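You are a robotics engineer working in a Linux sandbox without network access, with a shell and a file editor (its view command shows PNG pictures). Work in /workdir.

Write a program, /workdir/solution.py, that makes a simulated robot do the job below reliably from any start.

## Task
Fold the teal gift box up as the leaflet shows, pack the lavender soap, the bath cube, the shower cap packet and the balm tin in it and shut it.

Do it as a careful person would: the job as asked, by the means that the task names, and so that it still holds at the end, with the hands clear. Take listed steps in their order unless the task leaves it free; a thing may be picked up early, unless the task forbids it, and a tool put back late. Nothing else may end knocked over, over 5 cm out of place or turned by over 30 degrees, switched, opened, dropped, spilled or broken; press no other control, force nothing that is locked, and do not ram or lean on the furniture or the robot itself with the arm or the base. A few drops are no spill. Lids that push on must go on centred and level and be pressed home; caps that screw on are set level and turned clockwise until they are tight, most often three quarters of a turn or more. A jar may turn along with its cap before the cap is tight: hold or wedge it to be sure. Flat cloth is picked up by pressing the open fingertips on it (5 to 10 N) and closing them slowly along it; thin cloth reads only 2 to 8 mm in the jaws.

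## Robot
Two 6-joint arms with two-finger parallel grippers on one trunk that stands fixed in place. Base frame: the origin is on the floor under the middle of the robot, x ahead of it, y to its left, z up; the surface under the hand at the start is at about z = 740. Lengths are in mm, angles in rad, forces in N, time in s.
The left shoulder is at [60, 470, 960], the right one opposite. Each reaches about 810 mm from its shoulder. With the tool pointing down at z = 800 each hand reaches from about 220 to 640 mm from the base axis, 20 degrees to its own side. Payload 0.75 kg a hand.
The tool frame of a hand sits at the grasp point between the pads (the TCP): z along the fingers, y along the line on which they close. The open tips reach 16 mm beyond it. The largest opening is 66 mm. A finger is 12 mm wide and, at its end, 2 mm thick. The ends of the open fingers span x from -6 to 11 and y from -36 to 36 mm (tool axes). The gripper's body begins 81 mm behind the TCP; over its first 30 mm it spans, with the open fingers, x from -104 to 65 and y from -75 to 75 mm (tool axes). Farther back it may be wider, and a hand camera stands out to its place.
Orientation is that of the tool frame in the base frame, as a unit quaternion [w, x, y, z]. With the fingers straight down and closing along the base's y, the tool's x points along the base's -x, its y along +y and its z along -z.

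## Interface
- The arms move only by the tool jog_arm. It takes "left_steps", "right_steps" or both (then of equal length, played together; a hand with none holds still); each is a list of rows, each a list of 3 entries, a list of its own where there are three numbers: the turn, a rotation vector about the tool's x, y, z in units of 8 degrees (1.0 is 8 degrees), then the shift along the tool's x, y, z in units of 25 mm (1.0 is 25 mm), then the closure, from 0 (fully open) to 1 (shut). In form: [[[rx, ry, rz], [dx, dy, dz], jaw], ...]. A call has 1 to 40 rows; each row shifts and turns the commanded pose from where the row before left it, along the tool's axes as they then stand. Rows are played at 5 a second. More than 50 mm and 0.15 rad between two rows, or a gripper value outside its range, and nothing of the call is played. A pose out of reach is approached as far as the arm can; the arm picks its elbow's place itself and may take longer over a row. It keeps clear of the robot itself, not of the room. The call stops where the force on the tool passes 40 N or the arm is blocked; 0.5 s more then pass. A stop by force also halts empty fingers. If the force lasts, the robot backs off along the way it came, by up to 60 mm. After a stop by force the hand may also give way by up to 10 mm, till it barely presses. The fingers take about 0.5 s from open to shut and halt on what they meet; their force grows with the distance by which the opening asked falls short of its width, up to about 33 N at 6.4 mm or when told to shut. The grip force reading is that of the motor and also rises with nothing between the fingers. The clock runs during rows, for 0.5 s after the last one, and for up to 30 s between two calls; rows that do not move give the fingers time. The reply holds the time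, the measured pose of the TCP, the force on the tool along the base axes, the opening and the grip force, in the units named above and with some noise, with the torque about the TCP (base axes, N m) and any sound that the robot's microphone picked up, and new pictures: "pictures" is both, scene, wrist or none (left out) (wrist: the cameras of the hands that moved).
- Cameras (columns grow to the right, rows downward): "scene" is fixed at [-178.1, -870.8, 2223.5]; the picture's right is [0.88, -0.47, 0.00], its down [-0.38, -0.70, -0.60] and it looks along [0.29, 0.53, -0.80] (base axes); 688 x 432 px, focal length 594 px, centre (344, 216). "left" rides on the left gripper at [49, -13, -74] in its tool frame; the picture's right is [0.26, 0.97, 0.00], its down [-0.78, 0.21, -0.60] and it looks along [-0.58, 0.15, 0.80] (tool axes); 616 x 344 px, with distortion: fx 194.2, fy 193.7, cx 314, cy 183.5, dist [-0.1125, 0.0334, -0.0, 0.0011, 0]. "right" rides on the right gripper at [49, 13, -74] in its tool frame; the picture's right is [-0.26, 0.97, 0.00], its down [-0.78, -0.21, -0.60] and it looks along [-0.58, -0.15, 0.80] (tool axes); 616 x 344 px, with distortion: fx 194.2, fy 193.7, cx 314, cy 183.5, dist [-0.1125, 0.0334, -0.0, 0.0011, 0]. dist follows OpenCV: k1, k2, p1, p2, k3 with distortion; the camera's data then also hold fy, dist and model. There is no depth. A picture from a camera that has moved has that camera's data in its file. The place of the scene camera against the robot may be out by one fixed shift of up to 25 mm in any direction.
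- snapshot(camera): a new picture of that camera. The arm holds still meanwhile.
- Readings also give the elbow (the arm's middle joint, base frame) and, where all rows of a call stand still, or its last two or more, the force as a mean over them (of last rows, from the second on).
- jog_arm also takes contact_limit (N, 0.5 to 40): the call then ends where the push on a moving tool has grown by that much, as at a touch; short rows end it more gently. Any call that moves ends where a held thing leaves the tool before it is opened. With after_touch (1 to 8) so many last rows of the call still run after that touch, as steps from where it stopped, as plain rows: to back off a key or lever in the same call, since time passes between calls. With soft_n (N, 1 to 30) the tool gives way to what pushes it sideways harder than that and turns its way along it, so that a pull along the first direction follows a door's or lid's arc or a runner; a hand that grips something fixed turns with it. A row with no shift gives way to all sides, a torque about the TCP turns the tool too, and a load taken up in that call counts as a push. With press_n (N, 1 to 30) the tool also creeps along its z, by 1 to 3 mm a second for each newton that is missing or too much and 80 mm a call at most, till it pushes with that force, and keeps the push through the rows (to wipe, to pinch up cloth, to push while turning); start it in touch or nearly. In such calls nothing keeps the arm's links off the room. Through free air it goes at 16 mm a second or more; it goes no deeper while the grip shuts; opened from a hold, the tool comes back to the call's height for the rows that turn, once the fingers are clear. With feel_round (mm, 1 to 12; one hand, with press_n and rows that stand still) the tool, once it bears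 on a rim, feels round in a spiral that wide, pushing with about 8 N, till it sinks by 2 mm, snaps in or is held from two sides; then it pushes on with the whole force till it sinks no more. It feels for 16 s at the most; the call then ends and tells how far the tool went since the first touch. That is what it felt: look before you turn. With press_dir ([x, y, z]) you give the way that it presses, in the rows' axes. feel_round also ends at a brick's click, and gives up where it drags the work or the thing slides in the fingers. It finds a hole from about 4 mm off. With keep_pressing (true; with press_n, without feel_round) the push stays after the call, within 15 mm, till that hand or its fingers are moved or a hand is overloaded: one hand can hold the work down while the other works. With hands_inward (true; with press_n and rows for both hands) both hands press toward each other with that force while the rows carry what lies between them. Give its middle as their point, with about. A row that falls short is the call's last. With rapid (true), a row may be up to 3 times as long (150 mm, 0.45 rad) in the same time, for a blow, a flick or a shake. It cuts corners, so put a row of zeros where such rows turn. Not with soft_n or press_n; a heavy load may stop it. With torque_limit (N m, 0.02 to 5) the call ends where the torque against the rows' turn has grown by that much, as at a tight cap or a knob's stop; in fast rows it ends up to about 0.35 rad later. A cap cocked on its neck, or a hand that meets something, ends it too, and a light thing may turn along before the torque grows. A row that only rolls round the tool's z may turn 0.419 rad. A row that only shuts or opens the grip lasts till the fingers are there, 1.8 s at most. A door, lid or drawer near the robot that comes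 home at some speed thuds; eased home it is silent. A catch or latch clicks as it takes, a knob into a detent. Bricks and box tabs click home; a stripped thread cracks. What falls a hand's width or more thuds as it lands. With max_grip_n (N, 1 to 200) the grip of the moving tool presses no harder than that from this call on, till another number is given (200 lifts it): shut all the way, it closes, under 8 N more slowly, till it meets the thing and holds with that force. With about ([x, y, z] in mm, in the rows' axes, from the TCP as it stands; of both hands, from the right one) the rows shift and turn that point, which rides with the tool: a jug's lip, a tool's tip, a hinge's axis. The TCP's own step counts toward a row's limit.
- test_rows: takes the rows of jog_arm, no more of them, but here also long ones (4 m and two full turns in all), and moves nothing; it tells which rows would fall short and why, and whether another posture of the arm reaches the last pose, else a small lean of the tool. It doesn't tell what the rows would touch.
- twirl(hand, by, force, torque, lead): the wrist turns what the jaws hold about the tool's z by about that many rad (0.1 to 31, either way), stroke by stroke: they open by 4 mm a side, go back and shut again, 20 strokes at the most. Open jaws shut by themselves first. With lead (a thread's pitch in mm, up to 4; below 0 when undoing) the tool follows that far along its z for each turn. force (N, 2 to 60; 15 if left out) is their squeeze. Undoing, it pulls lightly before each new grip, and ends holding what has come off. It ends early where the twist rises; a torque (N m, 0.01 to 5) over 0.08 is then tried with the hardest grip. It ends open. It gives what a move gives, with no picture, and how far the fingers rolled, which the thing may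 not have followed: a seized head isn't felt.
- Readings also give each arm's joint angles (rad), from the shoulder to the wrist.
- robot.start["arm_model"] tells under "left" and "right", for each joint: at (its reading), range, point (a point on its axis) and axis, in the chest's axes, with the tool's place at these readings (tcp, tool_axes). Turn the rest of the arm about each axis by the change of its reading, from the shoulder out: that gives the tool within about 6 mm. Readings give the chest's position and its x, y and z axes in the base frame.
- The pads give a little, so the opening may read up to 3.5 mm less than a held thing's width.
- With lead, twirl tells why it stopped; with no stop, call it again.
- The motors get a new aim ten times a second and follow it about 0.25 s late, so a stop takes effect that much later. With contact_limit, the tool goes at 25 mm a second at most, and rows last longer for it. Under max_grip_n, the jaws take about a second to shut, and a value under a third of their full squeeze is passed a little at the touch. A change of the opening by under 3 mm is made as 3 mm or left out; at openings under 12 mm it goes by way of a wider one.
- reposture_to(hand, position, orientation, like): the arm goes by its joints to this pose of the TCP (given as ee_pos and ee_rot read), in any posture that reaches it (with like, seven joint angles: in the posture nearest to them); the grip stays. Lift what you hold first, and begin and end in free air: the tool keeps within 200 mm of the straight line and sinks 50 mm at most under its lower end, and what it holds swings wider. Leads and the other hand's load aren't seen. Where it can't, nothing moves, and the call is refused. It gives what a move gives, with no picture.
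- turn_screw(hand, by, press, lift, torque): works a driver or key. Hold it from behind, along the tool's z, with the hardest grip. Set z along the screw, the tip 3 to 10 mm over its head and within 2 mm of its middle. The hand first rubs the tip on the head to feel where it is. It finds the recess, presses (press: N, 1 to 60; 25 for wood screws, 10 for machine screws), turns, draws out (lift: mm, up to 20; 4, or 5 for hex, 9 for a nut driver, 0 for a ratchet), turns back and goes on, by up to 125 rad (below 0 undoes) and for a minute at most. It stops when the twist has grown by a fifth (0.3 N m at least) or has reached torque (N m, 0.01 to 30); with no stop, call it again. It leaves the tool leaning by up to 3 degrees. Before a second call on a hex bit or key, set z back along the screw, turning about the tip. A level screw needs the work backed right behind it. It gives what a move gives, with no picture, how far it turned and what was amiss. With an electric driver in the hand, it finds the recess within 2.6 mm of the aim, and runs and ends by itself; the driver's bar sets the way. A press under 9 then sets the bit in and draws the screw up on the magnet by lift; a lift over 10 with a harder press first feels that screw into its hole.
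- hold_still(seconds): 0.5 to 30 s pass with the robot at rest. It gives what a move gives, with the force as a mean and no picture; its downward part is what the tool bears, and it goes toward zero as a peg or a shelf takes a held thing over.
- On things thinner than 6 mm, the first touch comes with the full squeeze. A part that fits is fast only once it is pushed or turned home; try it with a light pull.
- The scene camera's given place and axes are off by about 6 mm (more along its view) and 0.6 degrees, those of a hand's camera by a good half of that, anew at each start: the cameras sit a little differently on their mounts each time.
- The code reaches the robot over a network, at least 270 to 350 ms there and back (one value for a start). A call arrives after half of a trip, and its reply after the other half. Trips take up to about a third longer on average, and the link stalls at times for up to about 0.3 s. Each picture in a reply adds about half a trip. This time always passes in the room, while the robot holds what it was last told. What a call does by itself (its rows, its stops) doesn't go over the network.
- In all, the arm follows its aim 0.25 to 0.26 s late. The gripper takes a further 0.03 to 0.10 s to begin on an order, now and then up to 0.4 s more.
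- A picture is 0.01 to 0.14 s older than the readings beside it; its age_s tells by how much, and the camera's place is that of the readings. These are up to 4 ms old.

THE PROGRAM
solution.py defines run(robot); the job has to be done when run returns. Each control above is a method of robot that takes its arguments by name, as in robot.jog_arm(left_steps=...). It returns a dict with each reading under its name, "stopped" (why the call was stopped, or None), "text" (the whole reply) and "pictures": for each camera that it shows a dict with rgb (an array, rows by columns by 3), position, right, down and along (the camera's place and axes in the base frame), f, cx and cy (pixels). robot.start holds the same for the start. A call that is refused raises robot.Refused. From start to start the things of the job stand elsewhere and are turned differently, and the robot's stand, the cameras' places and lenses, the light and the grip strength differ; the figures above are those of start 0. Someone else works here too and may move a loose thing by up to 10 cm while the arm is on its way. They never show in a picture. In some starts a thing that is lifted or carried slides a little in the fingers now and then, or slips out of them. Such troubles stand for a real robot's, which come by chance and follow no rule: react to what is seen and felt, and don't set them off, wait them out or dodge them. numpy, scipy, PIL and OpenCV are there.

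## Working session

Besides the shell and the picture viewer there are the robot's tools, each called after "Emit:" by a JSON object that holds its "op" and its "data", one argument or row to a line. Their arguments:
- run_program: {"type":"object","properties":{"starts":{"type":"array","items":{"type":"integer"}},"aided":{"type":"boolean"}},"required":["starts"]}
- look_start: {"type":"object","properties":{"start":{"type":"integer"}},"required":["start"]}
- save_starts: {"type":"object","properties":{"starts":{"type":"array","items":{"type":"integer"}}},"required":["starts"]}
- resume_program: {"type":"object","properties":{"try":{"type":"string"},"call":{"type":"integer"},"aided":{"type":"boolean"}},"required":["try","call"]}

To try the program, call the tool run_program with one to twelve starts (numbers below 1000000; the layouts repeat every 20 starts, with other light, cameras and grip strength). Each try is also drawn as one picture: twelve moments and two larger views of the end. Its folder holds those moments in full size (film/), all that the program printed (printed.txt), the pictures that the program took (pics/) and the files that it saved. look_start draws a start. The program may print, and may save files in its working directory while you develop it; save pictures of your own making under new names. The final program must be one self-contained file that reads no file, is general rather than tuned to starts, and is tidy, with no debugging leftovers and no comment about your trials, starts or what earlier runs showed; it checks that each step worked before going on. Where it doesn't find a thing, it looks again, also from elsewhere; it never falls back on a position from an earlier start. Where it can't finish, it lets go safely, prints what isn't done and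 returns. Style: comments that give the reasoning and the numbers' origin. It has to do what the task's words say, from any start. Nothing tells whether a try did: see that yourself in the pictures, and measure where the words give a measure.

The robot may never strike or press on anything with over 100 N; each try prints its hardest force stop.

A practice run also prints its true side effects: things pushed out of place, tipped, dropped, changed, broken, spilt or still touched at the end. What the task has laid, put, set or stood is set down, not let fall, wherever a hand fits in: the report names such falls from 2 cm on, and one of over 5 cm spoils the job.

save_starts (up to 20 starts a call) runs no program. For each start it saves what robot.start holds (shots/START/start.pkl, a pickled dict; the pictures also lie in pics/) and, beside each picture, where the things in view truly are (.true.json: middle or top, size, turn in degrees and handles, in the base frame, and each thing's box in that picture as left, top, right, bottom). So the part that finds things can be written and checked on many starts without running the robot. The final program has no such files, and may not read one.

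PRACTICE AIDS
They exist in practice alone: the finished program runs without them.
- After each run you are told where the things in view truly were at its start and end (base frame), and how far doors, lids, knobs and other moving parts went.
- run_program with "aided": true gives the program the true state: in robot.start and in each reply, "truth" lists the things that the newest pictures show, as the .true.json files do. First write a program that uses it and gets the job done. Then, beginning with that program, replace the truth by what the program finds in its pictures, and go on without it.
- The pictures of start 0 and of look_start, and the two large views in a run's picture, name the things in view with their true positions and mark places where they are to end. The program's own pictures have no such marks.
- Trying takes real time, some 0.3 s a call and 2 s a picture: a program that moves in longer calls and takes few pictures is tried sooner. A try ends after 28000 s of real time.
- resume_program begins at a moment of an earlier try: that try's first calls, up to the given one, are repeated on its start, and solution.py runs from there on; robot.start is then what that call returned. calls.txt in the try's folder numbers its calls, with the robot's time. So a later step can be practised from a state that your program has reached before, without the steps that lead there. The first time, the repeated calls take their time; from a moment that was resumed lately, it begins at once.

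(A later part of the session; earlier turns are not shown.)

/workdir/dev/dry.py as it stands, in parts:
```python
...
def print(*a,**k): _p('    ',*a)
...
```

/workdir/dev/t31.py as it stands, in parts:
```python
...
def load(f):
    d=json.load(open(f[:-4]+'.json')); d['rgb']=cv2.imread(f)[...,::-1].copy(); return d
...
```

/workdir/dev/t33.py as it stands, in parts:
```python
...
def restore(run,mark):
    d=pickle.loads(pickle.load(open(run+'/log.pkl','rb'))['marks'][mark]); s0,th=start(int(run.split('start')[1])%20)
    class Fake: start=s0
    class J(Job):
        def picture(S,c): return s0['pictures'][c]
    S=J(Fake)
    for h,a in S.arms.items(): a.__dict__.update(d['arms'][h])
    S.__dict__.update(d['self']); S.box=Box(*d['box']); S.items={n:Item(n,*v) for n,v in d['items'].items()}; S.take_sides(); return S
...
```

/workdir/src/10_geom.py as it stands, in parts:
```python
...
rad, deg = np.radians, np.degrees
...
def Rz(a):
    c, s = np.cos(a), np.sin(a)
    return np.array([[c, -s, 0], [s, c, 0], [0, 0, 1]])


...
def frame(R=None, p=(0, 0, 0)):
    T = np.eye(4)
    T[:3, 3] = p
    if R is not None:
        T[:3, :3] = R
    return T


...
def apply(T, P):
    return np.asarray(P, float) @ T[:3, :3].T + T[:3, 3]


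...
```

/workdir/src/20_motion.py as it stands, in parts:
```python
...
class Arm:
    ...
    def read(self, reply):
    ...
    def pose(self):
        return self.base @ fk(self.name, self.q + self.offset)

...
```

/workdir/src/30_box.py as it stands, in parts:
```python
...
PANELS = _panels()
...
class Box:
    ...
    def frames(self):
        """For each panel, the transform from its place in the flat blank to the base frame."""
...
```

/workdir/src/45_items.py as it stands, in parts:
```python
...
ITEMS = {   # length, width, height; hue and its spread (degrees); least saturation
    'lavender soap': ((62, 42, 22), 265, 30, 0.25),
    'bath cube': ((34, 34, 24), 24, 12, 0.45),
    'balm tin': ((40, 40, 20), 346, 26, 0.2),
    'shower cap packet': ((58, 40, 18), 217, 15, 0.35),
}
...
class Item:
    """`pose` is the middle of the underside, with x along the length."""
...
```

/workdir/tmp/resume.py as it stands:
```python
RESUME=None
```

```bash
cd /workdir; cat dev/t33.py; cat dev/common.py; cat dev/full.py; cat dev/mk.sh; grep -n "" runs/065_start406/trace.txt | sed -n '1,400p' | grep -n -A60 "mark flap" | cut -c1-220 | head -90
```

```text
exec(open('/workdir/dev/lib.py').read())
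def restore(run,mark):
    d=pickle.loads(pickle.load(open(run+'/log.pkl','rb'))['marks'][mark]); s0,th=start(int(run.split('start')[1])%20)
    class Fake: start=s0
    class J(Job):
        def picture(S,c): return s0['pictures'][c]
    S=J(Fake)
    for h,a in S.arms.items(): a.__dict__.update(d['arms'][h])
    S.__dict__.update(d['self']); S.box=Box(*d['box']); S.items={n:Item(n,*v) for n,v in d['items'].items()}; S.take_sides(); return S
if __name__=='__main__':
    S=restore('runs/052_start7','earbF'); name='ear_b-'; arm=S.back; s,end=-1,1; print(deg(arm.offset),S.box.angles[name],S.box.pose[:2,3])
    for lean in (0,.15,.3):
      for flip in (1,-1):
        g=pinched_at((s*131,end*112),(-s,end*lean,0),(0,flip,0)); q=USUAL_WRIST; Q=[]
        for T in S.course(name,g,{},{name:158}): q=arm.joints(T,q); Q.append(deg(q))
        print(lean,flip,Q[0],Q[len(Q)//2],Q[-1],joint_room(arm,S.course(name,g,{},{name:158})))
    S=restore('runs/052_start4','ready'); M=pickle.load(open('runs/052_start4/log.pkl','rb'))['moves']
    T=[m for m in M if m['n']<94][-1]['pose']; T=shifted(T,T[:3,2]*30); print(T[:3,:]); 
    for b in gripper_blocks(56): print(b,gap_to_blocks(apply(T,block_points(b[None])),PLATFORM).round(),end=' | ')

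import pickle,time,sys
np.set_printoptions(precision=1,suppress=True,linewidth=200)
SHORT={'front wall':'front','wall top':'top','inner wall':'inner','back wall':'back','lid':'lid','lid flap':'flap','right side':'side+','left side':'side-','right front ear':'ear_f+','left front ear':'ear_f-','right back ear':'ear_b+','left back ear':'ear_b-','right lid wing':'wing+','left lid wing':'wing-'}
def tr(*a):
    with open('trace.txt','a') as f: print(*a,file=f)
class Spy:
    """passes calls on and logs pictures with the truth"""
    def __init__(s,robot): s.r=robot; s.start=robot.start; s.Refused=robot.Refused; s.truth={}; s.n=0
    def __getattr__(s,k):
        def f(**kw):
            r=getattr(s.r,k)(**kw); s.n+=1
            if r.get('pictures'):
                for t in r.get('truth',[]): s.truth[t['name']]=t
            if r.get('heard'): tr('   SOUND',s.n,r['heard'])
            if r.get('stopped'): tr('   STOP',s.n,r['stopped'][:110])
            for key in r:
                if 'out of reach' in key: tr('   REACH',s.n,key,r[key])
            return r
        return f
LOG=dict(shots=[],marks={},moves=[])
def err(a): return '%s err %s F %s w %.0f'%(a.name[0],a.pose[:3,3]-a.goal[:3,3],a.felt.round(),a.width)
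def tangles(S): return {SHORT[n[14:]]:t['now'] for n,t in S.robot.truth.items() if 'now' in t}
def logv(S,tag,V,**more):
    LOG['shots'].append(dict(tag=tag,views=[dict(name=v.name,jpg=cv2.imencode('.png',v.rgb)[1],f=v.f,centre=v.centre,dist=v.dist,pose=v.pose) for v in V],truth=dict(S.robot.truth),ang=tangles(S),fit=(S.box.pose,dict(S.box.angles)),tools={h:(a.pose,a.width) for h,a in S.arms.items()},**more))
    return len(LOG['shots'])-1
_spot=spot_item
def spot_item(view,name,ground):
    it,m=_spot(view,name,ground); S=ground.__self__; t=S.robot.truth.get(name)
    if it is not None or view.name!='scene':
        k=logv(S,'item',[view],item=name)
        tr('   #%d spot'%k,name.split()[1],view.name,*([] if it is None else [it.place.round(),'m%.1f'%m,'SIDE'*int(it.size[2]>25)]+(['err',it.place[:2]-t['centre'][:2],'%.0f'%(deg(wrap((yaw_of(it.pose)-rad(t['yaw']))*it.ways))/it.ways)] if t else [])))
    return it,m
class Dev(Job):
    def mark(S,name):
        own={k:v for k,v in S.__dict__.items() if k not in('robot','arms','reply','box','front','back','items')}
        LOG['marks'][name]=pickle.dumps(dict(name=name,n=S.robot.n,arms={h:dict(a.__dict__) for h,a in S.arms.items()},self=own,box=(S.box.pose,S.box.angles),items={n:(i.pose,i.size) for n,i in S.items.items()}))
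        tr('== mark',name,'call',S.robot.n,'t',S.reply.get('t'))
    def restore(S):
        d=pickle.loads(RESUME); S.robot.n=d['n']
        for h,a in S.arms.items(): a.__dict__.update(d['arms'][h])
        S.__dict__.update(d['self']); S.box=Box(*d['box']); S.items={n:Item(n,*v) for n,v in d['items'].items()}; S.take_sides(); return d['name']
    def debug(S,tag,arm):
        S.robot.truth.clear(); k=logv(S,tag,S.look(arm.name)); b=S.robot.truth.get('teal gift box',{})
        tr('   [%d]#%d'%(S.robot.n,k),tag,err(arm),b.get('centre'),b.get('tilt') or '',' '.join('%s:%d'%(k,round(v)) for k,v in sorted(tangles(S).items()) if abs(v-S.box.angles[k])>2))
    def see(S,arm,expected=None):
        S.robot.truth.clear(); old=(S.box.pose,dict(S.box.angles)); V=Job.see(S,arm,expected); expected=expected or {}; T=tangles(S); A=S.box.angles; b=S.robot.truth.get('teal gift box')
        k=logv(S,'see '+next(iter(expected),''),V,box=old,expected=expected)
        pos='%.0f,%.0f,%.0f'%(*S.box.pose[:2,3],deg(yaw_of(S.box.pose)))
        if b:
            d=S.box.pose[:2,3]-b['centre'][:2]
            if np.abs(d).max()>3 or b.get('tilt'): pos+=' !off %s tilt %s'%(d,b.get('tilt'))
        tr('[%d]#%d v%d'%(S.robot.n,k,len(V)),pos,' '.join('%s:%.0f%s'%(n,A[n],'(!%.0f)'%T[n] if abs(T.get(n,A[n])-A[n])>2.5 else '') for n in list(expected)+[n for n in T if n not in expected and abs(T[n]-A[n])>5]))
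        return V
    def calibrate(S):
        Job.calibrate(S); b=S.robot.truth.get('teal gift box'); tr('calibrated',S.box.pose[:2,3],b and b['centre'],*[deg(a.offset) for h,a in S.arms.items()])
    def play(S,*paths,**k):
        rows=max(len(p.steps) for p in paths); plans=[S.aims(p,rows) for p in paths]; before=[(p.arm.q.copy(),p.arm.trim.copy()) for p in paths]
        Job.play(S,*paths,**k); f=sys._getframe(1); who=[]
        while len(who)<3 and f: who+=[f.f_code.co_name]*(f.f_code.co_name not in('play','pinch_move')); f=f.f_back
        for p,(aims,q,way),(q0,trim) in zip(paths,plans,before):
            a=p.arm; LOG['moves'].append(dict(n=S.robot.n,who=who,hand=a.name,q0=q0,want=q,got=a.q.copy(),way=way,trim=trim,lead=aims[-2][0],aim=aims[-1][0],free=k.get('learn',False),load=a.load,rows=len(p.steps),miss=a.pose[:3,3]-a.goal[:3,3],width=(a.width,a.opening),felt=a.felt,pose=a.pose))
    def regain_aim(S,a):
        q=a.q.copy(); was=a.aim_known; Job.regain_aim(S,a); LOG.setdefault('regain',[]).append((S.robot.n,a.name,was,a.q-q))
    def let_go(S): tr('   MISHAP',S.robot.n); Job.let_go(S)
NAMES_ST='ready clear sideF sideN earfF earfN earbF earbN front inner back wingF wingN flap pack shut'.split()
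def steps(robot,last='shut',cls=None):
    S=(cls or Dev)(Spy(robot)); done=S.restore() if RESUME else None
    try:
        for n,(lack,stage,creases) in zip(NAMES_ST,S.stages()):
            if done:
                done=None if n==done else done; continue
            if not S.finish(stage,creases): print('NOT DONE',lack); tr('NOT DONE',lack); S.let_go(); return
            S.wait(.5); S.mark(n)
            if n==last: break
        else: pass
        if last=='shut': S.park(S.front,S.back); print('done')
    finally: pickle.dump(LOG,open('log.pkl','wb'))
def run(robot): steps(robot)
# usage: mk.sh dev/expN.py [RUNDIR MARK]
cd /workdir
python3 - "$2" "$3" <<'P'
import sys,pickle
r=None
if sys.argv[1]:
    r=pickle.load(open(sys.argv[1]+'/log.pkl','rb'))['marks'][sys.argv[2]]; print('resume at call',pickle.loads(r)['n'])
open('tmp/resume.py','w').write('RESUME=%r\n'%r)
P
cat src/[1-8]*.py tmp/resume.py dev/common.py "$1" > solution.py
69:69:== mark flap call 452 t 1483.4
70-70:   #53 spot soap left [572. 426. 740.] m0.7  err [2.1 2.3] 0
71-71:   #54 spot soap left [572. 426. 740.] m0.6  err [1.9 2.2] 1
72-72:[469]#55 v3 393,61,179 !off [3.2 0.9] tilt 0 
73-73:   #56 spot soap left [429.  32. 742.] m0.9  err [4.5 0.8] 1
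74-74:   #57 spot cube right [ 539. -451.  740.] m0.9  err [5.9 1.4] -0
75-75:   #58 spot cube right [ 539. -450.  740.] m0.6  err [5.8 1.5] -1
76-76:[483]#59 v2 331,407,176 lid:-12(!-2) side+:97(!89) back:9(!2) front:68(!90)
77-77:   #60 spot cube right [362.  99. 740.] m0.9  err [4.6 2.2] 1
78-78:   #61 spot soap left
79-79:   #62 spot soap scene [367. 374. 742.] m0.8  err [ 3.  -0.7] -0
80-80:   #63 spot soap left [367. 376. 742.] m0.6  err [2.6 1.1] 2
81-81:   #64 spot soap left [368. 376. 742.] m1.5  err [3.5 0.8] 4
82-82:[505]#65 v3 330,406,176 back:9(!2) front:68(!90) side+:97(!89) lid:-12(!-2)
83-83:   #66 spot soap left [367. 375. 742.] m0.7  err [3.5 0.3] 1
84-84:   #67 spot cube left [361.  99. 740.] m1.1  err [4.1 2.1] 2
85-85:   #68 spot cube left [361.  99. 740.] m0.6  err [3.8 1.6] 1
86-86:[516]#69 v2 282,579,-173 !off [ 8.4 -5.4] tilt 0 wing-:99(!82) back:9(!0) lid:-12(!-1) flap:82(!69) side+:97(!91)
87-87:   #70 spot cube left
88-88:   #71 spot cap scene [ 523. -554.  740.] m2.2  err [5.5 3.9] -11
89-89:   #72 spot soap left [346. 580. 742.] m2.5  err [ 0.1 16. ] -83
90-90:   #73 spot cube left
91-91:   #74 spot tin left [408. 511. 740.] m1.0  err [2.3 2. ] -5
92-92:   #75 spot cube right
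93-93:   #76 spot cube left
94-94:   #77 spot cube right
95-95:   #78 spot cube left [354. 272. 740.] m4.6  err [ 6.  -8.3] -32
96-96:   #79 spot cube right
97-97:   #80 spot cube left [352. 283. 740.] m1.2  err [3.9 2.5] 4
98-98:   #81 spot soap left [349. 565. 742.] m0.8  err [2.7 0.9] 1
99-99:   MISHAP 533
100-100:[541]#82 v2 277,577,-172 !off [ 3.2 -6.9] tilt 0 flap:82(!69) lid:-12(!-1) wing-:99(!82) back:9(!0) front:68(!90)
101-101:   #83 spot soap left [348. 566. 742.] m0.7  err [2.  1.7] 1
102-102:   #84 spot soap left [348. 565. 742.] m0.7  err [1.8 1.2] 1
103-103:   STOP 548 stopped in row 9 (left hand): the force on the tool passed its limit at 40 N (the readings are from after the 
104-104:[557]#85 v3 281,580,-179 !off [  7.1 -20.4] tilt 0 side-:98(!92) front:60(!90) back:29(!2) wing-:99(!82) lid:-41(!-2) flap:82(!69)
105-105:   #86 spot soap left [348. 564. 742.] m1.0  err [1.5 1. ] -1
106-106:   #87 spot cap scene [ 523. -554.  740.] m2.2  err [5.5 3.9] -11
107-107:   #88 spot cube left
108-108:   #89 spot tin left
109-109:   #90 spot cube right
110-110:   #91 spot tin right
111-111:   #92 spot cube left
112-112:   #93 spot tin left [409. 511. 740.] m0.5  err [3.  2.2] -9
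113-113:   #94 spot cube right
114-114:   #95 spot cube left [353. 278. 740.] m2.7  err [ 5.3 -2. ] -7
115-115:   #96 spot cube left [303. 290. 767.] m13.1  err [-44.8   9.6] 22
116-116:   #97 spot cube left [304. 286. 766.] m13.5 SIDE err [-44.5   6.1] 62
117-117:   #98 spot cube right
118-118:   #99 spot cube left
119-119:   #100 spot cube right
120-120:   #101 spot cube left [353. 279. 740.] m2.6  err [ 5.2 -1.2] -7
121-121:   #102 spot cube left [298. 285. 767.] m12.6  err [-49.7   4.7] 9
122-122:   #103 spot cube left [301. 291. 767.] m13.5  err [-46.8  10.6] 22
123-123:   #104 spot cube right
124-124:   #105 spot cube left
125-125:   #106 spot cube right
126-126:   #107 spot cube left [353. 278. 740.] m2.7  err [ 5.  -1.9] -7
127-127:   #108 spot cube left [303. 285. 766.] m13.5 SIDE err [-45.3   5.1] 67
128-128:   #109 spot cube left [303. 290. 767.] m13.4  err [-44.8   9.7] 23
129-129:   #110 spot cube right
```

```bash
cd /workdir; cat src/70_fold.py
```

```text
# --------------------------------------------------------------------------
# Ways to work the card.  It springs back, so a panel that is to stand square
# has to be folded far over and held there.
# --------------------------------------------------------------------------
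KEPT, DWELL = 0.59, 12.0    # share of a fold that this card keeps, once it has been held for so many seconds
PRESS = 20.0                # N on the tip that holds the card; it must not slide under a pinch of half that
LEVEL = -deg(CARD / OPEN)   # roll of a hand with one tip on the card and one on the table
WIDTHS = {'side': 52, 'flap': 44.4, 'top': 56}      # from the crease to the free edge


def pinched_at(tips, fingers, camera_side):
    """The pose, in the flat blank's frame, of a hand that has the card between its tips."""
    R = tool_axes(fingers, camera_side)
    return frame(R, np.r_[tips, CARD / 2] - R @ TIP)


class Crease:
    """A crease that lies on the table, and the poses of a hand that works across it at `place` along it."""

    def __init__(self, box, name, arm, place, lean):
        _, point, axis, _ = PANELS[name]
        self.width = WIDTHS[name.rstrip('+-')]
        along = np.abs(axis)
        R = box.pose[:3, :3]
        self.hinge = apply(box.pose, point * (1 - along) + along * place)
        self.axis, self.out = R @ axis, R @ np.cross(UP, axis)
        self.axes = leaning(lean, self.axis * np.sign(self.axis @ (SHOULDER[arm.name] - self.hinge)))

    def radial(self, angle):
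        return self.out * np.cos(rad(angle)) + UP * np.sin(rad(angle))

    def foot(self, inset):
        """The place on the card, `inset` behind the crease, where the inner fingertip stands."""
        return self.hinge - self.out * inset + UP * CARD / 2

    def pinch(self, inset, roll, width):
        """The hand rolled the way the panel folds; its 2 mm thick tip then stands on its outer corner."""
        return tips_at(rotm(self.axis * rad(roll)) @ self.axes, self.foot(inset) + UP * 1.8 * np.sin(rad(roll)),
                       self.out, width)

    def pushing(self, angle, gap=0.0):
        """The open hand upright, its outer finger 13 mm over the panel's edge and `gap` off it."""
        tip = self.hinge + self.radial(angle) * self.width - self.radial(max(angle, 90)) * 13
        tip += self.radial(max(angle, 90) - 90) * (CARD / 2 + gap)
        tip[2] = max(tip[2], TABLE_Z + 3)
        return tips_at(self.axes, tip, -self.out, OPEN)

    def across(self, T):
        return T[:3, 1] * np.sign(T[:3, 1] @ self.out)

    def roll_of(self, T):
        return deg(np.arcsin(self.across(T)[2]))


class Folder(Station):
    def take_sides(self):
        """One hand works the box's front and the other its lid, whichever way round the blank lies."""
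        lid_left = self.box.pose[1, 1] > 0
        self.front, self.back = (self.arms[h] for h in (HANDS[::-1] if lid_left else HANDS))
        self.near = -1 if lid_left else 1       # sign of the box's x on the robot's side

    def named(self, part, near):
        return part + ('+' if (self.near > 0) == near else '-')

    @property
    def backward(self):
        return self.box.pose[:3, 1]

    def pinch_move(self, path, force):
        """A panel that flips over feels to the robot like a thing lost from the grip; that is no reason to stop."""
        try:
            self.play(path, max_grip_n=force)
        except Stopped:
            if 'left the tool' not in (self.reply['stopped'] or ''):
                raise
            self.play(Path(self.other(path.arm)).wait(1))       # the other hand presses again

    # -- holding and sliding the blank ------------------------------------------
    def press_on(self, arm, T, opening, press):
        self.go_over(arm, shifted(T, UP * 6), opening)
        self.play(Path(arm).to(T, rows=2).to(push=-UP * press, rows=3))

    def hold(self, arm, x, y, lean=40, press=14.0, opening=OPEN):
        """Both fingertips on the card at (x, y) of the box; the hand leans to its own side."""
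        R = leaning(lean, self.backward * (1 if arm is self.back else -1))
        self.press_on(arm, tips_at(R, apply(self.box.pose, (x, y, CARD))), opening, press)

    def hold_floor(self, arm, opening):
        """In the tray.  Shut, the hand leans clear of the rising lid; open, its two tips keep the box from turning."""
        if opening:
            self.press_on(arm, self.at_end(-1, -opening / 2, CARD, 90, opening), opening, 20)
        else:
            self.press_on(arm, self.at_end(-1, -5, CARD, 72, 0), 0, 14)

    def hold_wall(self, arm, grip, press):
        """Grip the finished front wall near the robot's end, leaning out of the lid's way.  A hard grip would lever the tabs out."""
        T = self.box.pose @ tips_at(leaning(42, (self.near, 0, 0)), (54 * self.near, -77, 37))
        self.go_over(arm, shifted(T, UP * 35), 30)
        self.play(Path(arm).to(T).to(opening=0, rows=5).to(push=-UP * press, rows=2), max_grip_n=grip)

    def drag(self, goal):
        """Slide the blank under both hands.  They are told of the table's friction, about 0.4 of their push.

        The tips grip little better than the table, so they stand far apart, and the one it turns about presses lightly."""
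        start = self.box.pose
        aside = np.clip(apply(start, (0, 245, 0))[0] - 340, -60, 0) * self.near      # off the robot's own platform
        places = {self.front: (0, -115), self.back: (aside, 245)}
        ways = [np.linalg.norm(apply(goal, (*place, 0)) - apply(start, (*place, 0))) for place in places.values()]
        n, paths = int(max(ways) / 8) + 2, []
        self.park(*places)
        for (arm, place), way in zip(places.items(), ways):
            press = 3 + 8 * (way / max(ways)) ** 2
            self.hold(arm, *place, 20, press)
            path = Path(arm)
            for u in np.arange(1, n + 1) / n:
                T = blend(start, goal, u) @ inv(start) @ arm.goal
                path.to(T, push=press * (0.4 * unit(T[:3, 3] - path.end[0][:3, 3]) - UP), rows=1)
            paths.append(self.rise(path.to(push=-press * UP, rows=1)))
        self.play(*paths)
        self.box = self.box.but(pose=goal)

    def slide_tray(self, goal):
        """Once the front wall is locked, it serves as a handle."""
        arm, start = self.front, self.box.pose
        self.park(self.back)
        self.hold_wall(arm, 8, 0)
        poses = [blend(start, goal, u) @ inv(start) @ arm.goal for u in np.linspace(0, 1, 6)]
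        path = Path(arm).through(poses, 40).wait(2).to(opening=30, rows=3)
        self.play(path.by(UP * 35))
        self.box = self.box.but(pose=goal)

    def bring(self, x, y, within=12):
        """The box square to the robot, `y` toward the hand that works its front: both hands reach little past the middle."""
        goal = on_table(x, y * self.front.side, np.pi if self.near > 0 else 0)
        for _ in range(5):
            distance, angle = apart(self.box.pose, goal)
            if distance < within and angle < rad(within / 3):
                return
            (self.slide_tray if self.box.angles['top'] > 80 else self.drag)(goal)
            self.see(self.front)
        raise Failed('the box would not slide')

    # -- creases that lie on the table --------------------------------------------
    def lift_from_flat(self, arm, c, bias):
        """Pinch between the panel's edge and a tip pressed on the card behind the crease, and roll the hand.

        The 2 mm edge is only met if both tips stand firm, so the roll is set by its reading first."""
        inset, roll = OPEN - 5 - c.width, LEVEL - 0.5
        self.go_over(arm, shifted(c.pinch(inset, roll, OPEN), UP * 6), OPEN)
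        self.settle(arm)
        self.play(Path(arm).to(c.pinch(inset, roll, OPEN), rows=2).to(push=-PRESS * UP, rows=3))
        for _ in range(2):
            miss = LEVEL + bias - c.roll_of(arm.pose)
            if abs(miss) > 0.3:
                roll = np.clip(roll + 1.3 * miss, LEVEL - 3, LEVEL + 3)
                self.play(Path(arm).to(c.pinch(inset, roll, OPEN), rows=1))
        span = inset + c.width
        self.pinch_move(Path(arm).to(c.pinch(inset, roll, span), opening=span - 8, rows=3), 7)
        if arm.width > span - 6:
            span = arm.width
            path = Path(arm).to(c.pinch(inset, 9, span), 50, span - 10, push=-PRESS * UP, at=c.foot(inset))
            self.pinch_move(path.to(c.pinch(inset, 36, span - 4), 100, span - 16), 7)
        # Open with the inner tip in its place, and lift the fingers off before the hand rolls back.
        T = shifted(arm.goal, c.across(arm.goal) * (OPEN - arm.width) / 2)
        path = Path(arm).to(T, opening=OPEN, rows=int((OPEN - arm.width) / 15) + 2).to(push=0, rows=2)
        path.by(UP * 5, rows=1).by(UP * 22 - c.out * 8, speed=100)
        self.play(path.to(shifted(c.pinch(25, 0, OPEN), UP * (TRAVEL_Z - TABLE_Z)), speed=150), max_grip_n=200)

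    def sweep(self, arm, c, angle, peak):
        """Carry a panel whose edge is off the table on to `peak`, with one finger that follows the edge's arc."""
        self.go_over(arm, c.pushing(angle, 9), OPEN)
        path = Path(arm)
        for a in np.linspace(angle, peak, int((peak - angle) / 9) + 2):
            # The crease resists with about 2 N at the edge, and the soft arm has to be told so.
            path.to(c.pushing(a), push=c.radial(max(a, 90) + 90) * (1 + a / 90), speed=45)
        self.play(path)
        self.wait(DWELL)
        path = Path(arm)
        for a in np.linspace(peak, 100, 5):
            path.to(c.pushing(a, 1), push=0, speed=80)
        self.play(self.rise(path.to(c.pushing(90, 20), speed=80)))

    # -- panels that stand clear of the table ---------------------------------------
    def course(self, panel, grasp, *states):
        """Poses of a hand that has `grasp` on a panel while the creases go from state to state."""
        poses, last = [], {**self.box.angles, **states[0]}
        for state in states:
            new = {**last, **state}
            for u in np.linspace(0, 1, int(sum(abs(new[n] - last[n]) for n in new) / 8) + 2)[1:]:
                poses.append(self.box.but({n: last[n] + (new[n] - last[n]) * u for n in new}).frames()[panel] @ grasp)
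            last = new
        return poses

    def bend(self, arm, name, grasp, peak, rest, opening=44, run_in=35):
        """Take a panel by its faces, turn the hand till the creases are at `peak`, and let go where they come to `rest`."""
        there = self.course(name, grasp, {}, peak)
        self.go_over(arm, backed(there[0], run_in), opening)
        self.play(Path(arm).to(there[0]).to(opening=0, rows=3), max_grip_n=200)
        self.play(Path(arm).through(there, 140))
        self.wait(DWELL)
        self.play(Path(arm).through(self.course(name, grasp, peak, rest), 140).to(opening=34, rows=3).back(50, 80))

    def twist_ear(self, arm, name, peak):
        """The hand leans so that its wrist is on the crease's axis and need not travel."""
        s, end = (1 if name[-1] == '+' else -1), (1 if name[4] == 'b' else -1)
        grasps = [pinched_at((s * 131, end * 112), (-s, end * 0.15, 0), (0, flip, 0)) for flip in (1, -1)]
        # An ear that was bent back asks more roll than the wrist has; the closing jaws then bring it the first bit.
        for _ in range(5):
            rooms = [joint_room(arm, self.course(name, grasp, {}, {name: peak})) for grasp in grasps]
            if max(rooms) > 0.03:
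                break
            self.box = self.box.but({name: self.box.angles[name] + 6})
        grasp = grasps[np.argmax(rooms)]
        self.bend(arm, name, grasp, {name: peak}, {name: KEPT * peak}, opening=34)

    def squeeze(self, arm, name):
        """One finger lies behind the lid; the other carries a half-folded wing over and presses it flat."""
        _, point, axis, _ = PANELS[name]
        hinge, out = np.array([point[0], 245, point[2]]), np.cross(UP, axis)
        lid, R = self.box.frames()['lid'], tool_axes((-0.1 * out[0], -1, 0), out)

        def at(angle, gap=0.0):
            """The upper finger meets the wing 35 mm from its crease."""
            high, slack = 35 * np.sin(rad(angle)) + 1, np.interp(angle, (90, 140), (12, 2))
            tips = hinge + out * (35 * np.cos(rad(angle)) + 2 + gap) + UP * (high - slack) / 2
            return lid @ frame(R, tips - R @ TIP), high + slack

        angle = self.box.angles[name]
        T, width = at(angle, 20)
        self.go_over(arm, backed(T, 40), width)
        self.settle(arm, within=2)
        path = Path(arm).to(T)
        for a in np.linspace(angle, 145, 12):
            T, width = at(a)
            path.to(T, 40, width, push=-lid[:3, :3] @ out * 3 * np.clip((a - angle) / 50, 0, 1))
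        self.pinch_move(path, 200)
        self.pinch_move(Path(arm).to(at(180)[0], opening=0, push=0, rows=4), 200)
        self.wait(0.7)      # held flat for longer, it would keep over 100 degrees
        path = Path(arm)
        for a in np.linspace(160, 90, 6):
            T, width = at(a)
            path.to(T, 40, width, push=0)
        self.play(path.to(at(90, 12)[0]).back(110, 90))       # out beyond the flap's end

    # -- the end walls ----------------------------------------------------------------
    def at_end(self, end, y, z, slope, width, x=0.0, slant=0.0):
        """The hand from the front (end -1) or the back (1), `slope` degrees down, its lower fingertip at (y, z) of the box."""
        R = tool_axes((slant, -end * np.cos(rad(slope)), -np.sin(rad(slope))), (self.near, 0, 0))
        return self.box.pose @ tips_at(R, (x, y, z), (0, -end, 1), width)

    def raise_wall(self, arm, last, peak, dwell):
        """Slip a finger under the raised edge of the `last` panel and carry all up to the floor's crease along."""
        end = 1 if last == 'flap' else -1
        _, y, z = apply(inv(self.box.pose) @ self.box.frames()[last], (0, end * np.abs(PANELS[last][3][:, 1]).max(), 0))
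        radius, angle = np.hypot(abs(y) - 79.5, z), deg(np.arctan2(z, abs(y) - 79.5))

        def at(a, r):
            return self.at_end(end, end * (79.5 + r * np.cos(rad(a))), r * np.sin(rad(a)), 40, OPEN)

        self.go_over(arm, self.at_end(end, y + end * 10, max(z - 22, 3), 40, OPEN), OPEN)
        path = Path(arm).to(self.at_end(end, y - end * 13, max(z - 18, 3), 40, OPEN), speed=40)
        for a in np.linspace(angle + 2, peak, 16):
            # The crease resists with about 140 N mm.
            push = self.box.pose[:3, :3] @ (0, -end * np.sin(rad(a)), np.cos(rad(a))) * 140 / radius
            path.to(at(a, radius - np.interp(a, (0, 40, 90), (15, 20, 22))), push=push, speed=60)
        self.play(path)
        self.wait(dwell)
        path = Path(arm).to(push=0, rows=1).through([at(a, radius - 22) for a in np.linspace(peak, 30, 6)], 80)
        self.play(path.to(at(30, radius + 25), speed=80))

    def nutcracker(self, front, top, inner):
        """Pose and opening with the upper tip on the inner wall's outside and the lower one on the front wall's.

        The free edge must stay beyond the upper tip: on the pad it would stick."""
        frames = Box(np.eye(4), {'front': front, 'top': top, 'inner': inner}).frames()
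        upper = apply(frames['inner'], (0, -172, 0))
        slope = max(front + (top + inner) / 2 - 90, 30)
        closing = np.array([0, np.sin(rad(slope)), np.cos(rad(slope))])
        normal = frames['front'][:3, 2]
        width = (upper - apply(frames['front'], (0, -100, 0))) @ normal / (closing @ normal)
        width = np.interp(front, (45, 58), (46, width))
        return self.at_end(-1, *(upper - closing * width)[1:], slope, width, -66 * self.near, 0.21 * self.near), width

    def roll_front(self, arm):
        """Push the front wall upright with the lower finger and roll the inner wall over with the upper one.

        The inner wall stays high until the front stands, or it would drag the ears in."""
        state = np.minimum([self.box.angles[n] for n in ('front', 'top', 'inner')], (50, 6, 86))
        T, width = self.nutcracker(*state)
        self.go_over(arm, shifted(T, -self.backward * 25), width)
        path = Path(arm).to(T)
        for goal in ((58, 6, 86), (72, 6, 80), (91, 6, 74), (90, 8, 105), (89, 15, 135), (89, 55, 125)):
            for now in np.linspace(state, goal, 6)[1:]:
                T, width = self.nutcracker(*now)
                path.to(T, 50, width - 1)
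            state = goal
            if goal[0] > 80:
                self.pinch_move(path, 15)
                path = Path(arm)
        self.pinch_move(Path(arm).to(opening=0, rows=3), 200)

    def press_tabs(self, clamp, arm):
        """The narrow top only folds flat, and drives the tabs home, under the level side of a finger."""
        self.play(self.rise(Path(arm)))
        wall = apply(inv(self.box.pose) @ clamp.pose, TIP)[1]
        at = apply(self.box.pose, (42 * self.near, wall + 1, 55.5))

        def lying(lean):
            R = self.box.pose[:3, :3] @ tool_axes((0, -np.sin(rad(lean)), -np.cos(rad(lean))), (0.14 * self.near, 0, -1))
            return frame(R, at - R @ (11.5, 0, 0))

        T = lying(78)
        self.play(Path(arm).swing(shifted(T, self.backward * 60 + UP * 75), 10)
                  .to(shifted(T, self.backward * 10 + UP * 45), 90).to(shifted(T, UP * 10)), learn=True)
        self.play(Path(arm).to(T, push=-UP * 8, at=at, rows=2))
        with suppress(Stopped):     # with the joints' friction on top, the push can reach the robot's own limit
            # The clamp's pads brake the inner wall, so it is eased as the wall stops springing out.
            for lean, force, grip in ((78, 16, 6), (78, 22, 5), (81, 23, 3), (84, 24, 2), (86, 25, 1)):
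                if self.heard.count('click') < 2:
                    self.pinch_move(Path(clamp).wait(1), grip)
                    self.play(Path(arm).to(lying(lean), push=-UP * force, at=at, rows=3))
        self.play(Path(clamp).to(opening=24 if 'click' in self.heard else 60, rows=2), max_grip_n=200)
        self.play(self.rise(Path(clamp)))
        self.play(Path(arm).to(push=0, rows=4).by(UP * 40).by(self.backward * 60 + UP * 35, 90))

    # -- the lid --------------------------------------------------------------------------
    def behind_lid(self, back, lid):
        """Pose with the shut fingers' tips on the lid's outside: near its end while it is low, then halfway down."""
        total = back + lid
        along = np.interp(total, (45, 110), (272, 220))
        R = leaning(np.interp(total, (10, 60, 140), (54, 75, 65)), self.backward)
        return tips_at(R, apply(self.box.but({'back': back, 'lid': lid}).frames()['lid'], (0, along, 0)))

    def raise_lid(self, arm, holder):
        """The back wall comes up till the ears stop it; only then does the lid's own crease fold.  The hand stays behind it."""
        self.hold_wall(holder, 12, 5)
        back, lid = max(self.box.angles['back'] - 9, 4), self.box.angles['lid']
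        self.go_over(arm, shifted(self.behind_lid(back, lid), self.backward * 40), 0)
        path = Path(arm).through([self.behind_lid(b, lid) for b in np.linspace(back, 90, 12)], 70)
        self.play(path.through([self.behind_lid(90, a) for a in np.linspace(lid, 52, 8)], 50))
        self.box = self.box.but({'back': 90, 'lid': 48})
        path = Path(holder).to(push=0, rows=2).to(opening=24, rows=2).to(shifted(backed(holder.goal, 65), UP * 14))
        self.play(path.by(-self.backward * 80), max_grip_n=200)     # out under the flap

    def at_corner(self, lid, flap):
        """Pose and opening with the upper tip on the lid and the lower one on the flap, till that one has to leave the wall room."""
        def on(panel, y, lid):
            return apply(Box(np.eye(4), {'back': 90, 'lid': lid, 'flap': flap}).frames()[panel], (0, y, 0))[1:]

        upper, lower = on('lid', 262, lid), on('flap', 310, min(lid, 76))
        lower += (np.array([-79, 55]) - lower) * np.clip((lid - 76) / 14, 0, 1)
        width = np.linalg.norm(upper - lower)
        return self.at_end(-1, *lower, deg(np.arctan2(*(upper - lower))), width), width

    def tuck_in(self, arm, stop):
        """One hand takes the lid's corner and bends the flap in as it goes down; the other backs the box up.

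        The flap's edge only passes inside the front wall from 99 degrees on."""
        lid, flap = np.clip(self.box.angles['lid'] + 6, 40, 58), min(self.box.angles['flap'], 90)
        T, width = self.at_corner(lid, flap - 5)
        self.go_over(arm, shifted(T, UP * 45 - self.backward * 50), width)
        self.play(Path(arm).to(shifted(T, UP * 40)).to(T, 30))
        behind = tips_at(leaning(45, self.backward), apply(self.box.pose, (0, 82, 38)))
        self.play(Path(stop).by(self.backward * 95).to(shifted(behind, self.backward * 25)).to(behind, 30))
        path = Path(arm)
        for a, f in ((60, flap + 10), (68, 110), (76, 110), (83, 110), (90, 110)):
            T, width = self.at_corner(a, f)
            path.to(T, 25, width, push=-UP)
        self.pinch_move(path, 200)
        self.play(Path(arm).to(push=-UP * 8, rows=3))
        self.wait(DWELL)
        self.play(self.rise(Path(arm)), self.rise(Path(stop)))

    def press_lid(self, arm):
        """Right over the flap, which has to slide down the front wall."""
        R = leaning(20, -self.backward)
        T = tips_at(R, apply(self.box.pose, (0, -62, 55)))
        self.go_over(arm, shifted(T, UP * 45), OPEN)
        self.play(Path(arm).to(T, 25).to(push=-UP * 6, rows=3))
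        self.wait(DWELL)
```

```bash
cd /workdir; cat > dev/t40.py <<'E'
exec(open('dev/t33.py').read().split("if __name__")[0])
run='runs/065_start406'
L=pickle.load(open(run+'/log.pkl','rb'))
for k in range(50,61):
    s=L['shots'][k]; b=s['truth'].get('teal gift box')
    print(k,s['tag'],b and b['centre'],{n:(round(s['fit'][1][n]),round(s['ang'].get(n,-99))) for n in ('back','lid','flap','wing+','wing-')})
for m in L['moves']:
    if 455<m['n']<486: print(m['n'],m['who'],m['hand'],m['rows'],m['pose'][:3,3].round(),m['miss'].round(),m['felt'].round(),np.round(m['width']))
S=restore(run,'flap'); print(S.box.angles,S.box.pose[:3,3])
F=S.box.frames()
for n in ('lid','flap','wing+','wing-'):
    P=apply(F[n],np.c_[PANELS[n][3],np.zeros(len(PANELS[n][3]))]); print(n,P.round().tolist())
E
python3 dev/t40.py
```

```text
50 see wing+ [390.0, 58.0, 741.0] {'back': (36, 35), 'lid': (-2, -99), 'flap': (4, 6), 'wing+': (66, 65), 'wing-': (99, -99)}
51 see wing+ [390.0, 58.0, 741.0] {'back': (33, 33), 'lid': (-2, -99), 'flap': (5, 6), 'wing+': (98, 98), 'wing-': (99, -99)}
52 see flap [389.0, 61.0, 741.0] {'back': (20, 17), 'lid': (-5, -1), 'flap': (82, 80), 'wing+': (98, -99), 'wing-': (99, -99)}
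53 item [390.0, 60.0, 741.0] {'back': (20, 17), 'lid': (-5, -1), 'flap': (82, 80), 'wing+': (98, 98), 'wing-': (99, 97)}
54 item [390.0, 60.0, 741.0] {'back': (20, 17), 'lid': (-5, -1), 'flap': (82, 80), 'wing+': (98, 98), 'wing-': (99, 97)}
55 see  [390.0, 60.0, 741.0] {'back': (20, 16), 'lid': (-5, -1), 'flap': (82, 80), 'wing+': (98, 98), 'wing-': (99, 97)}
56 item [390.0, 60.0, 741.0] {'back': (20, 16), 'lid': (-5, -1), 'flap': (82, 80), 'wing+': (98, 98), 'wing-': (99, 97)}
57 item [390.0, 60.0, 741.0] {'back': (20, 16), 'lid': (-5, -1), 'flap': (82, 80), 'wing+': (98, 98), 'wing-': (99, 97)}
58 item [390.0, 60.0, 741.0] {'back': (20, 16), 'lid': (-5, -1), 'flap': (82, 80), 'wing+': (98, 98), 'wing-': (99, 97)}
59 see  [330.0, 406.0, 741.0] {'back': (9, 2), 'lid': (-12, -2), 'flap': (82, 83), 'wing+': (98, 98), 'wing-': (99, 97)}
60 item [330.0, 406.0, 741.0] {'back': (9, 2), 'lid': (-12, -2), 'flap': (82, 83), 'wing+': (98, 98), 'wing-': (99, 97)}
457 ['move_item', 'pack', 'finish'] left 5 [575. 424. 788.] [ 0. -1. -0.] [-3. -0. -3.] [66. 64.]
459 ['move_item', 'pack', 'finish'] left 10 [574. 425. 756.] [-0. -0. -2.] [ 1. -0. -2.] [41.  0.]
461 ['carry', 'move_item', 'pack'] left 39 [425.  28. 771.] [-3. -1. -1.] [-7.  9. -1.] [41.  0.]
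462 ['settle', 'carry', 'move_item'] left 1 [427.  28. 771.] [ 0. -0. -2.] [ 5. -6. -1.] [41.  0.]
463 ['carry', 'move_item', 'pack'] left 4 [427.  29. 760.] [ 0. -0.  1.] [-4.  5. -1.] [41.  0.]
464 ['move_item', 'pack', 'finish'] left 10 [428.  28. 845.] [ 0. -1.  1.] [-7.  9. -2.] [54. 54.]
465 ['move_item', 'pack', 'finish'] left 1 [427.  27. 845.] [-0. -1.  0.] [-2.  2. -2.] [66. 66.]
468 ['go_over', 'see', 'see'] left 19 [371. 160. 847.] [ 2. -1.  1.] [ 6. -3. -1.] [66. 66.]
470 ['go_over', 'park', 'hover'] left 14 [290. 330. 960.] [-0.  0. -0.] [ 1. -1. -0.] [66. 66.]
472 ['go_over', 'hover', 'move_item'] right 18 [ 537. -484.  839.] [-1.  1.  0.] [-5.  1. -1.] [66. 66.]
474 ['move_item', 'pack', 'finish'] right 5 [ 539. -465.  787.] [-0.  0. -0.] [-6.  2. -1.] [56. 56.]
476 ['move_item', 'pack', 'finish'] right 10 [ 540. -454.  759.] [ 1.  1. -0.] [-2.  0.  0.] [33.  0.]
478 ['carry', 'move_item', 'pack'] right 54 [359.  91. 773.] [ 1. -0. -1.] [-0.  1. -0.] [33.  0.]
479 ['carry', 'move_item', 'pack'] right 4 [361.  95. 773.] [ 3.  4. 12.] [3. 4. 5.] [33.  0.]
480 ['move_item', 'pack', 'finish'] right 10 [359.  57. 838.] [ 2. -3. -2.] [ 3.  4. -1.] [46. 46.]
481 ['move_item', 'pack', 'finish'] right 1 [357.  58. 840.] [ 0. -1.  1.] [ -8. -11.  -3.] [66. 66.]
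484 ['go_over', 'park', 'hover'] right 21 [ 290. -330.  958.] [-0.  0. -2.] [3. 2. 0.] [66. 66.]
{'front': np.float64(87.38605965106413), 'top': 87, 'inner': 93, 'back': np.float64(20.124054823561917), 'lid': np.float64(-4.744358623502949), 'flap': np.float64(81.9757476789109), 'side+': np.float64(90.43220924470896), 'ear_f+': 90, 'ear_b+': np.float64(94.10312116205624), 'wing+': np.float64(98.3697442183443), 'side-': np.float64(86.74674567406183), 'ear_f-': 90, 'ear_b-': np.float64(92.65633355819061), 'wing-': np.float64(99.47468074027081)} [392.   61.2 740. ]
lid [[296.0, -65.0, 758.0], [292.0, -212.0, 798.0], [478.0, -216.0, 798.0], [482.0, -70.0, 758.0]]
flap [[297.0, -213.0, 799.0], [309.0, -207.0, 843.0], [462.0, -211.0, 843.0], [473.0, -217.0, 799.0]]
wing+ [[295.0, -69.0, 760.0], [297.0, -70.0, 776.0], [299.0, -82.0, 795.0], [300.0, -105.0, 816.0], [299.0, -178.0, 836.0], [291.0, -207.0, 798.0]]
wing- [[479.0, -211.0, 798.0], [473.0, -182.0, 836.0], [474.0, -109.0, 815.0], [477.0, -87.0, 794.0], [480.0, -75.0, 776.0], [483.0, -73.0, 760.0]]
```

```bash
cd /workdir; cat > dev/t41.py <<'E'
exec(open('dev/t33.py').read().split("if __name__")[0])
run='runs/065_start406'
L=pickle.load(open(run+'/log.pkl','rb'))
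S=restore(run,'flap')
print(L['shots'][58]['truth']['white bath cube'] if 'white bath cube' in L['shots'][58]['truth'] else L['shots'][58]['truth'].keys())
name=[n for n in ITEMS if 'cube' in n][0]
print(S.items.keys())
s=L['shots'][58]; t=s['truth'][name]
it=Item(name,frame(Rz(rad(t['yaw'])),(539,-450,740)),ITEMS[name][0] if False else None) if False else None
print(ITEMS[name])
import inspect
print(inspect.getsource(Item) if False else '')
E
python3 dev/t41.py; cat src/45_items.py; ls runs/065_start406 runs/065_start406/film; sed -n 470,484p runs/065_start406/calls.txt | cut -c1-250
```

```text
dict_keys(['teal gift box', 'lavender soap', 'teal gift box inside', 'bath cube', 'shower cap packet', 'teal gift box left back ear', 'teal gift box left side', 'teal gift box back wall', 'teal gift box wall top', 'teal gift box right back ear', 'teal gift box front wall', 'teal gift box right side', 'teal gift box left lid wing', 'teal gift box lid', 'teal gift box lid flap', 'teal gift box right lid wing', 'teal gift box inner wall', 'balm tin'])
dict_keys(['lavender soap', 'bath cube', 'balm tin', 'shower cap packet'])
((34, 34, 24), 24, 12, 0.45)



# --------------------------------------------------------------------------
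# The things to pack.  Each has a colour of its own; sizes were measured.
# --------------------------------------------------------------------------
ITEMS = {   # length, width, height; hue and its spread (degrees); least saturation
    'lavender soap': ((62, 42, 22), 265, 30, 0.25),
    'bath cube': ((34, 34, 24), 24, 12, 0.45),
    'balm tin': ((40, 40, 20), 346, 26, 0.2),
    'shower cap packet': ((58, 40, 18), 217, 15, 0.35),
}
COMPASS = np.array([Rz(a)[:2, 0] for a in rad(np.arange(0, 360, 15))])


class Item:
    """`pose` is the middle of the underside, with x along the length."""

    def __init__(self, name, pose, size=None):
        self.name, self.pose = name, pose
        self.size = np.array(ITEMS[name][0] if size is None else size, float)
        square = self.size[0] == self.size[1]
        self.ways = 12 if square and 'tin' in name else 4 if square else 2       # turns that look alike
        ring = COMPASS if self.ways == 12 else np.array([(1, 1), (-1, 1), (-1, -1), (1, -1)])
        self.corners = np.array([(x / 2, y / 2, z) for x, y in ring for z in (0, 1)]) * self.size
        self.block = np.c_[self.corners.min(0), self.corners.max(0)].reshape(1, 6)

    @property
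    def place(self):
        return self.pose[:3, 3]

    def points(self):
        return apply(self.pose, self.corners)


def spot_item(view, name, ground):
    """The item as one picture shows it, and how ill its outline fits (mm).

    `ground` gives the height of what lies at a place."""
    size, hue, spread, saturation = ITEMS[name]
    h, s, v = cv2.split(view.hsv)
    mask = np.uint8((np.abs((h - hue + 180) % 360 - 180) < spread) & (s > saturation) & (s * v > 15))
    mask = cv2.medianBlur(mask, 3)
    # A white band across the label cuts the colour in two.
    count, labels = cv2.connectedComponents(cv2.dilate(mask, np.ones((3, 3) if view.name == 'scene' else (11, 11))))
    found = []
    for label in range(1, count):
        hull = cv2.convexHull(np.float32(np.argwhere((labels == label) & (mask > 0))[:, ::-1]))[:, 0]
        ray, eye = view.ray((hull.min(0) + hull.max(0)) / 2), view.pose[:3, 3]
        if len(hull) < 4 or ray[2] > -0.2:
            continue
        place = eye + ray * (TABLE_Z + size[2] / 2 - eye[2]) / ray[2]
        item = Item(name, frame(None, (*place[:2], ground(place))))
        share = cv2.contourArea(hull) / cv2.contourArea(cv2.convexHull(np.float32(view.project(item.points())[0])))
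        # The table reaches about so far; other furniture has things of these colours too.
        if 0.2 < share < 2 and 150 < place[0] < 820 and abs(place[1]) < 660:
            found.append(fit_item(view, item, hull))
    return min(found, key=lambda f: f[1], default=(None, np.inf))


def fit_item(view, item, hull):
    """Match how far the outline reaches in each direction of the picture, lying flat or on a long side."""
    extent = hull @ COMPASS.T
    beyond = hull[extent.argmax(0)] + 4 * COMPASS
    clear = view.sample(view.dark, beyond, 1.0) < 0.5      # neither the robot nor the picture's border cuts it off
    pixel = np.linalg.norm(item.place - view.pose[:3, 3]) / view.f[0]
    length, width, height = item.size
    fits = []
    for size, handicap in (((length, width, height), 0), ((length, height, width), 1)):
        shape = Item(item.name, None, size)

        def placed(x):
            return item.pose @ frame(Rz(x[2] / 30), (x[0], x[1], 0))

        def errors(x):
            miss = (view.project(apply(placed(x), shape.corners))[0] @ COMPASS.T).max(0) - extent.max(0) - x[3]
            return np.r_[np.where(clear, miss, np.minimum(miss, 0) + miss / 10) * pixel, x[3] * 2 * pixel]

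        for yaw in np.arange(0, 2 * np.pi / shape.ways, np.pi / 4):
            fit = least_squares(errors, [0, 0, yaw * 30, 0], loss='soft_l1', max_nfev=15)
            misfit = np.abs(fit.fun).mean() + handicap + 4 * (1 - clear.mean()) ** 2
            fits.append((Item(item.name, placed(fit.x), size), misfit))
    return min(fits, key=lambda f: f[1])
runs/065_start406:
calls.txt
film
film.png
log.pkl
pics
printed.txt
solution.py
trace.txt

runs/065_start406/film:
00_0s.png
01_264s.png
02_586s.png
03_1032s.png
04_1412s.png
05_1723s.png
06_1891s.png
07_2100s.png
08_2210s.png
09_2328s.png
10_2407s.png
11_2505s.png
470 1534.6 s jog_arm
471 1535.6 s reposture_to
472 1540.8 s jog_arm
473 1541.1 s snapshot
474 1543.9 s jog_arm
475 1544.2 s snapshot
476 1548.7 s jog_arm
477 1555.8 s jog_arm
478 1562.3 s jog_arm
479 1564.5 s jog_arm
480 1568.0 s jog_arm
481 1569.6 s jog_arm
482 1570.0 s snapshot
483 1570.5 s snapshot
484 1580.7 s jog_arm
```

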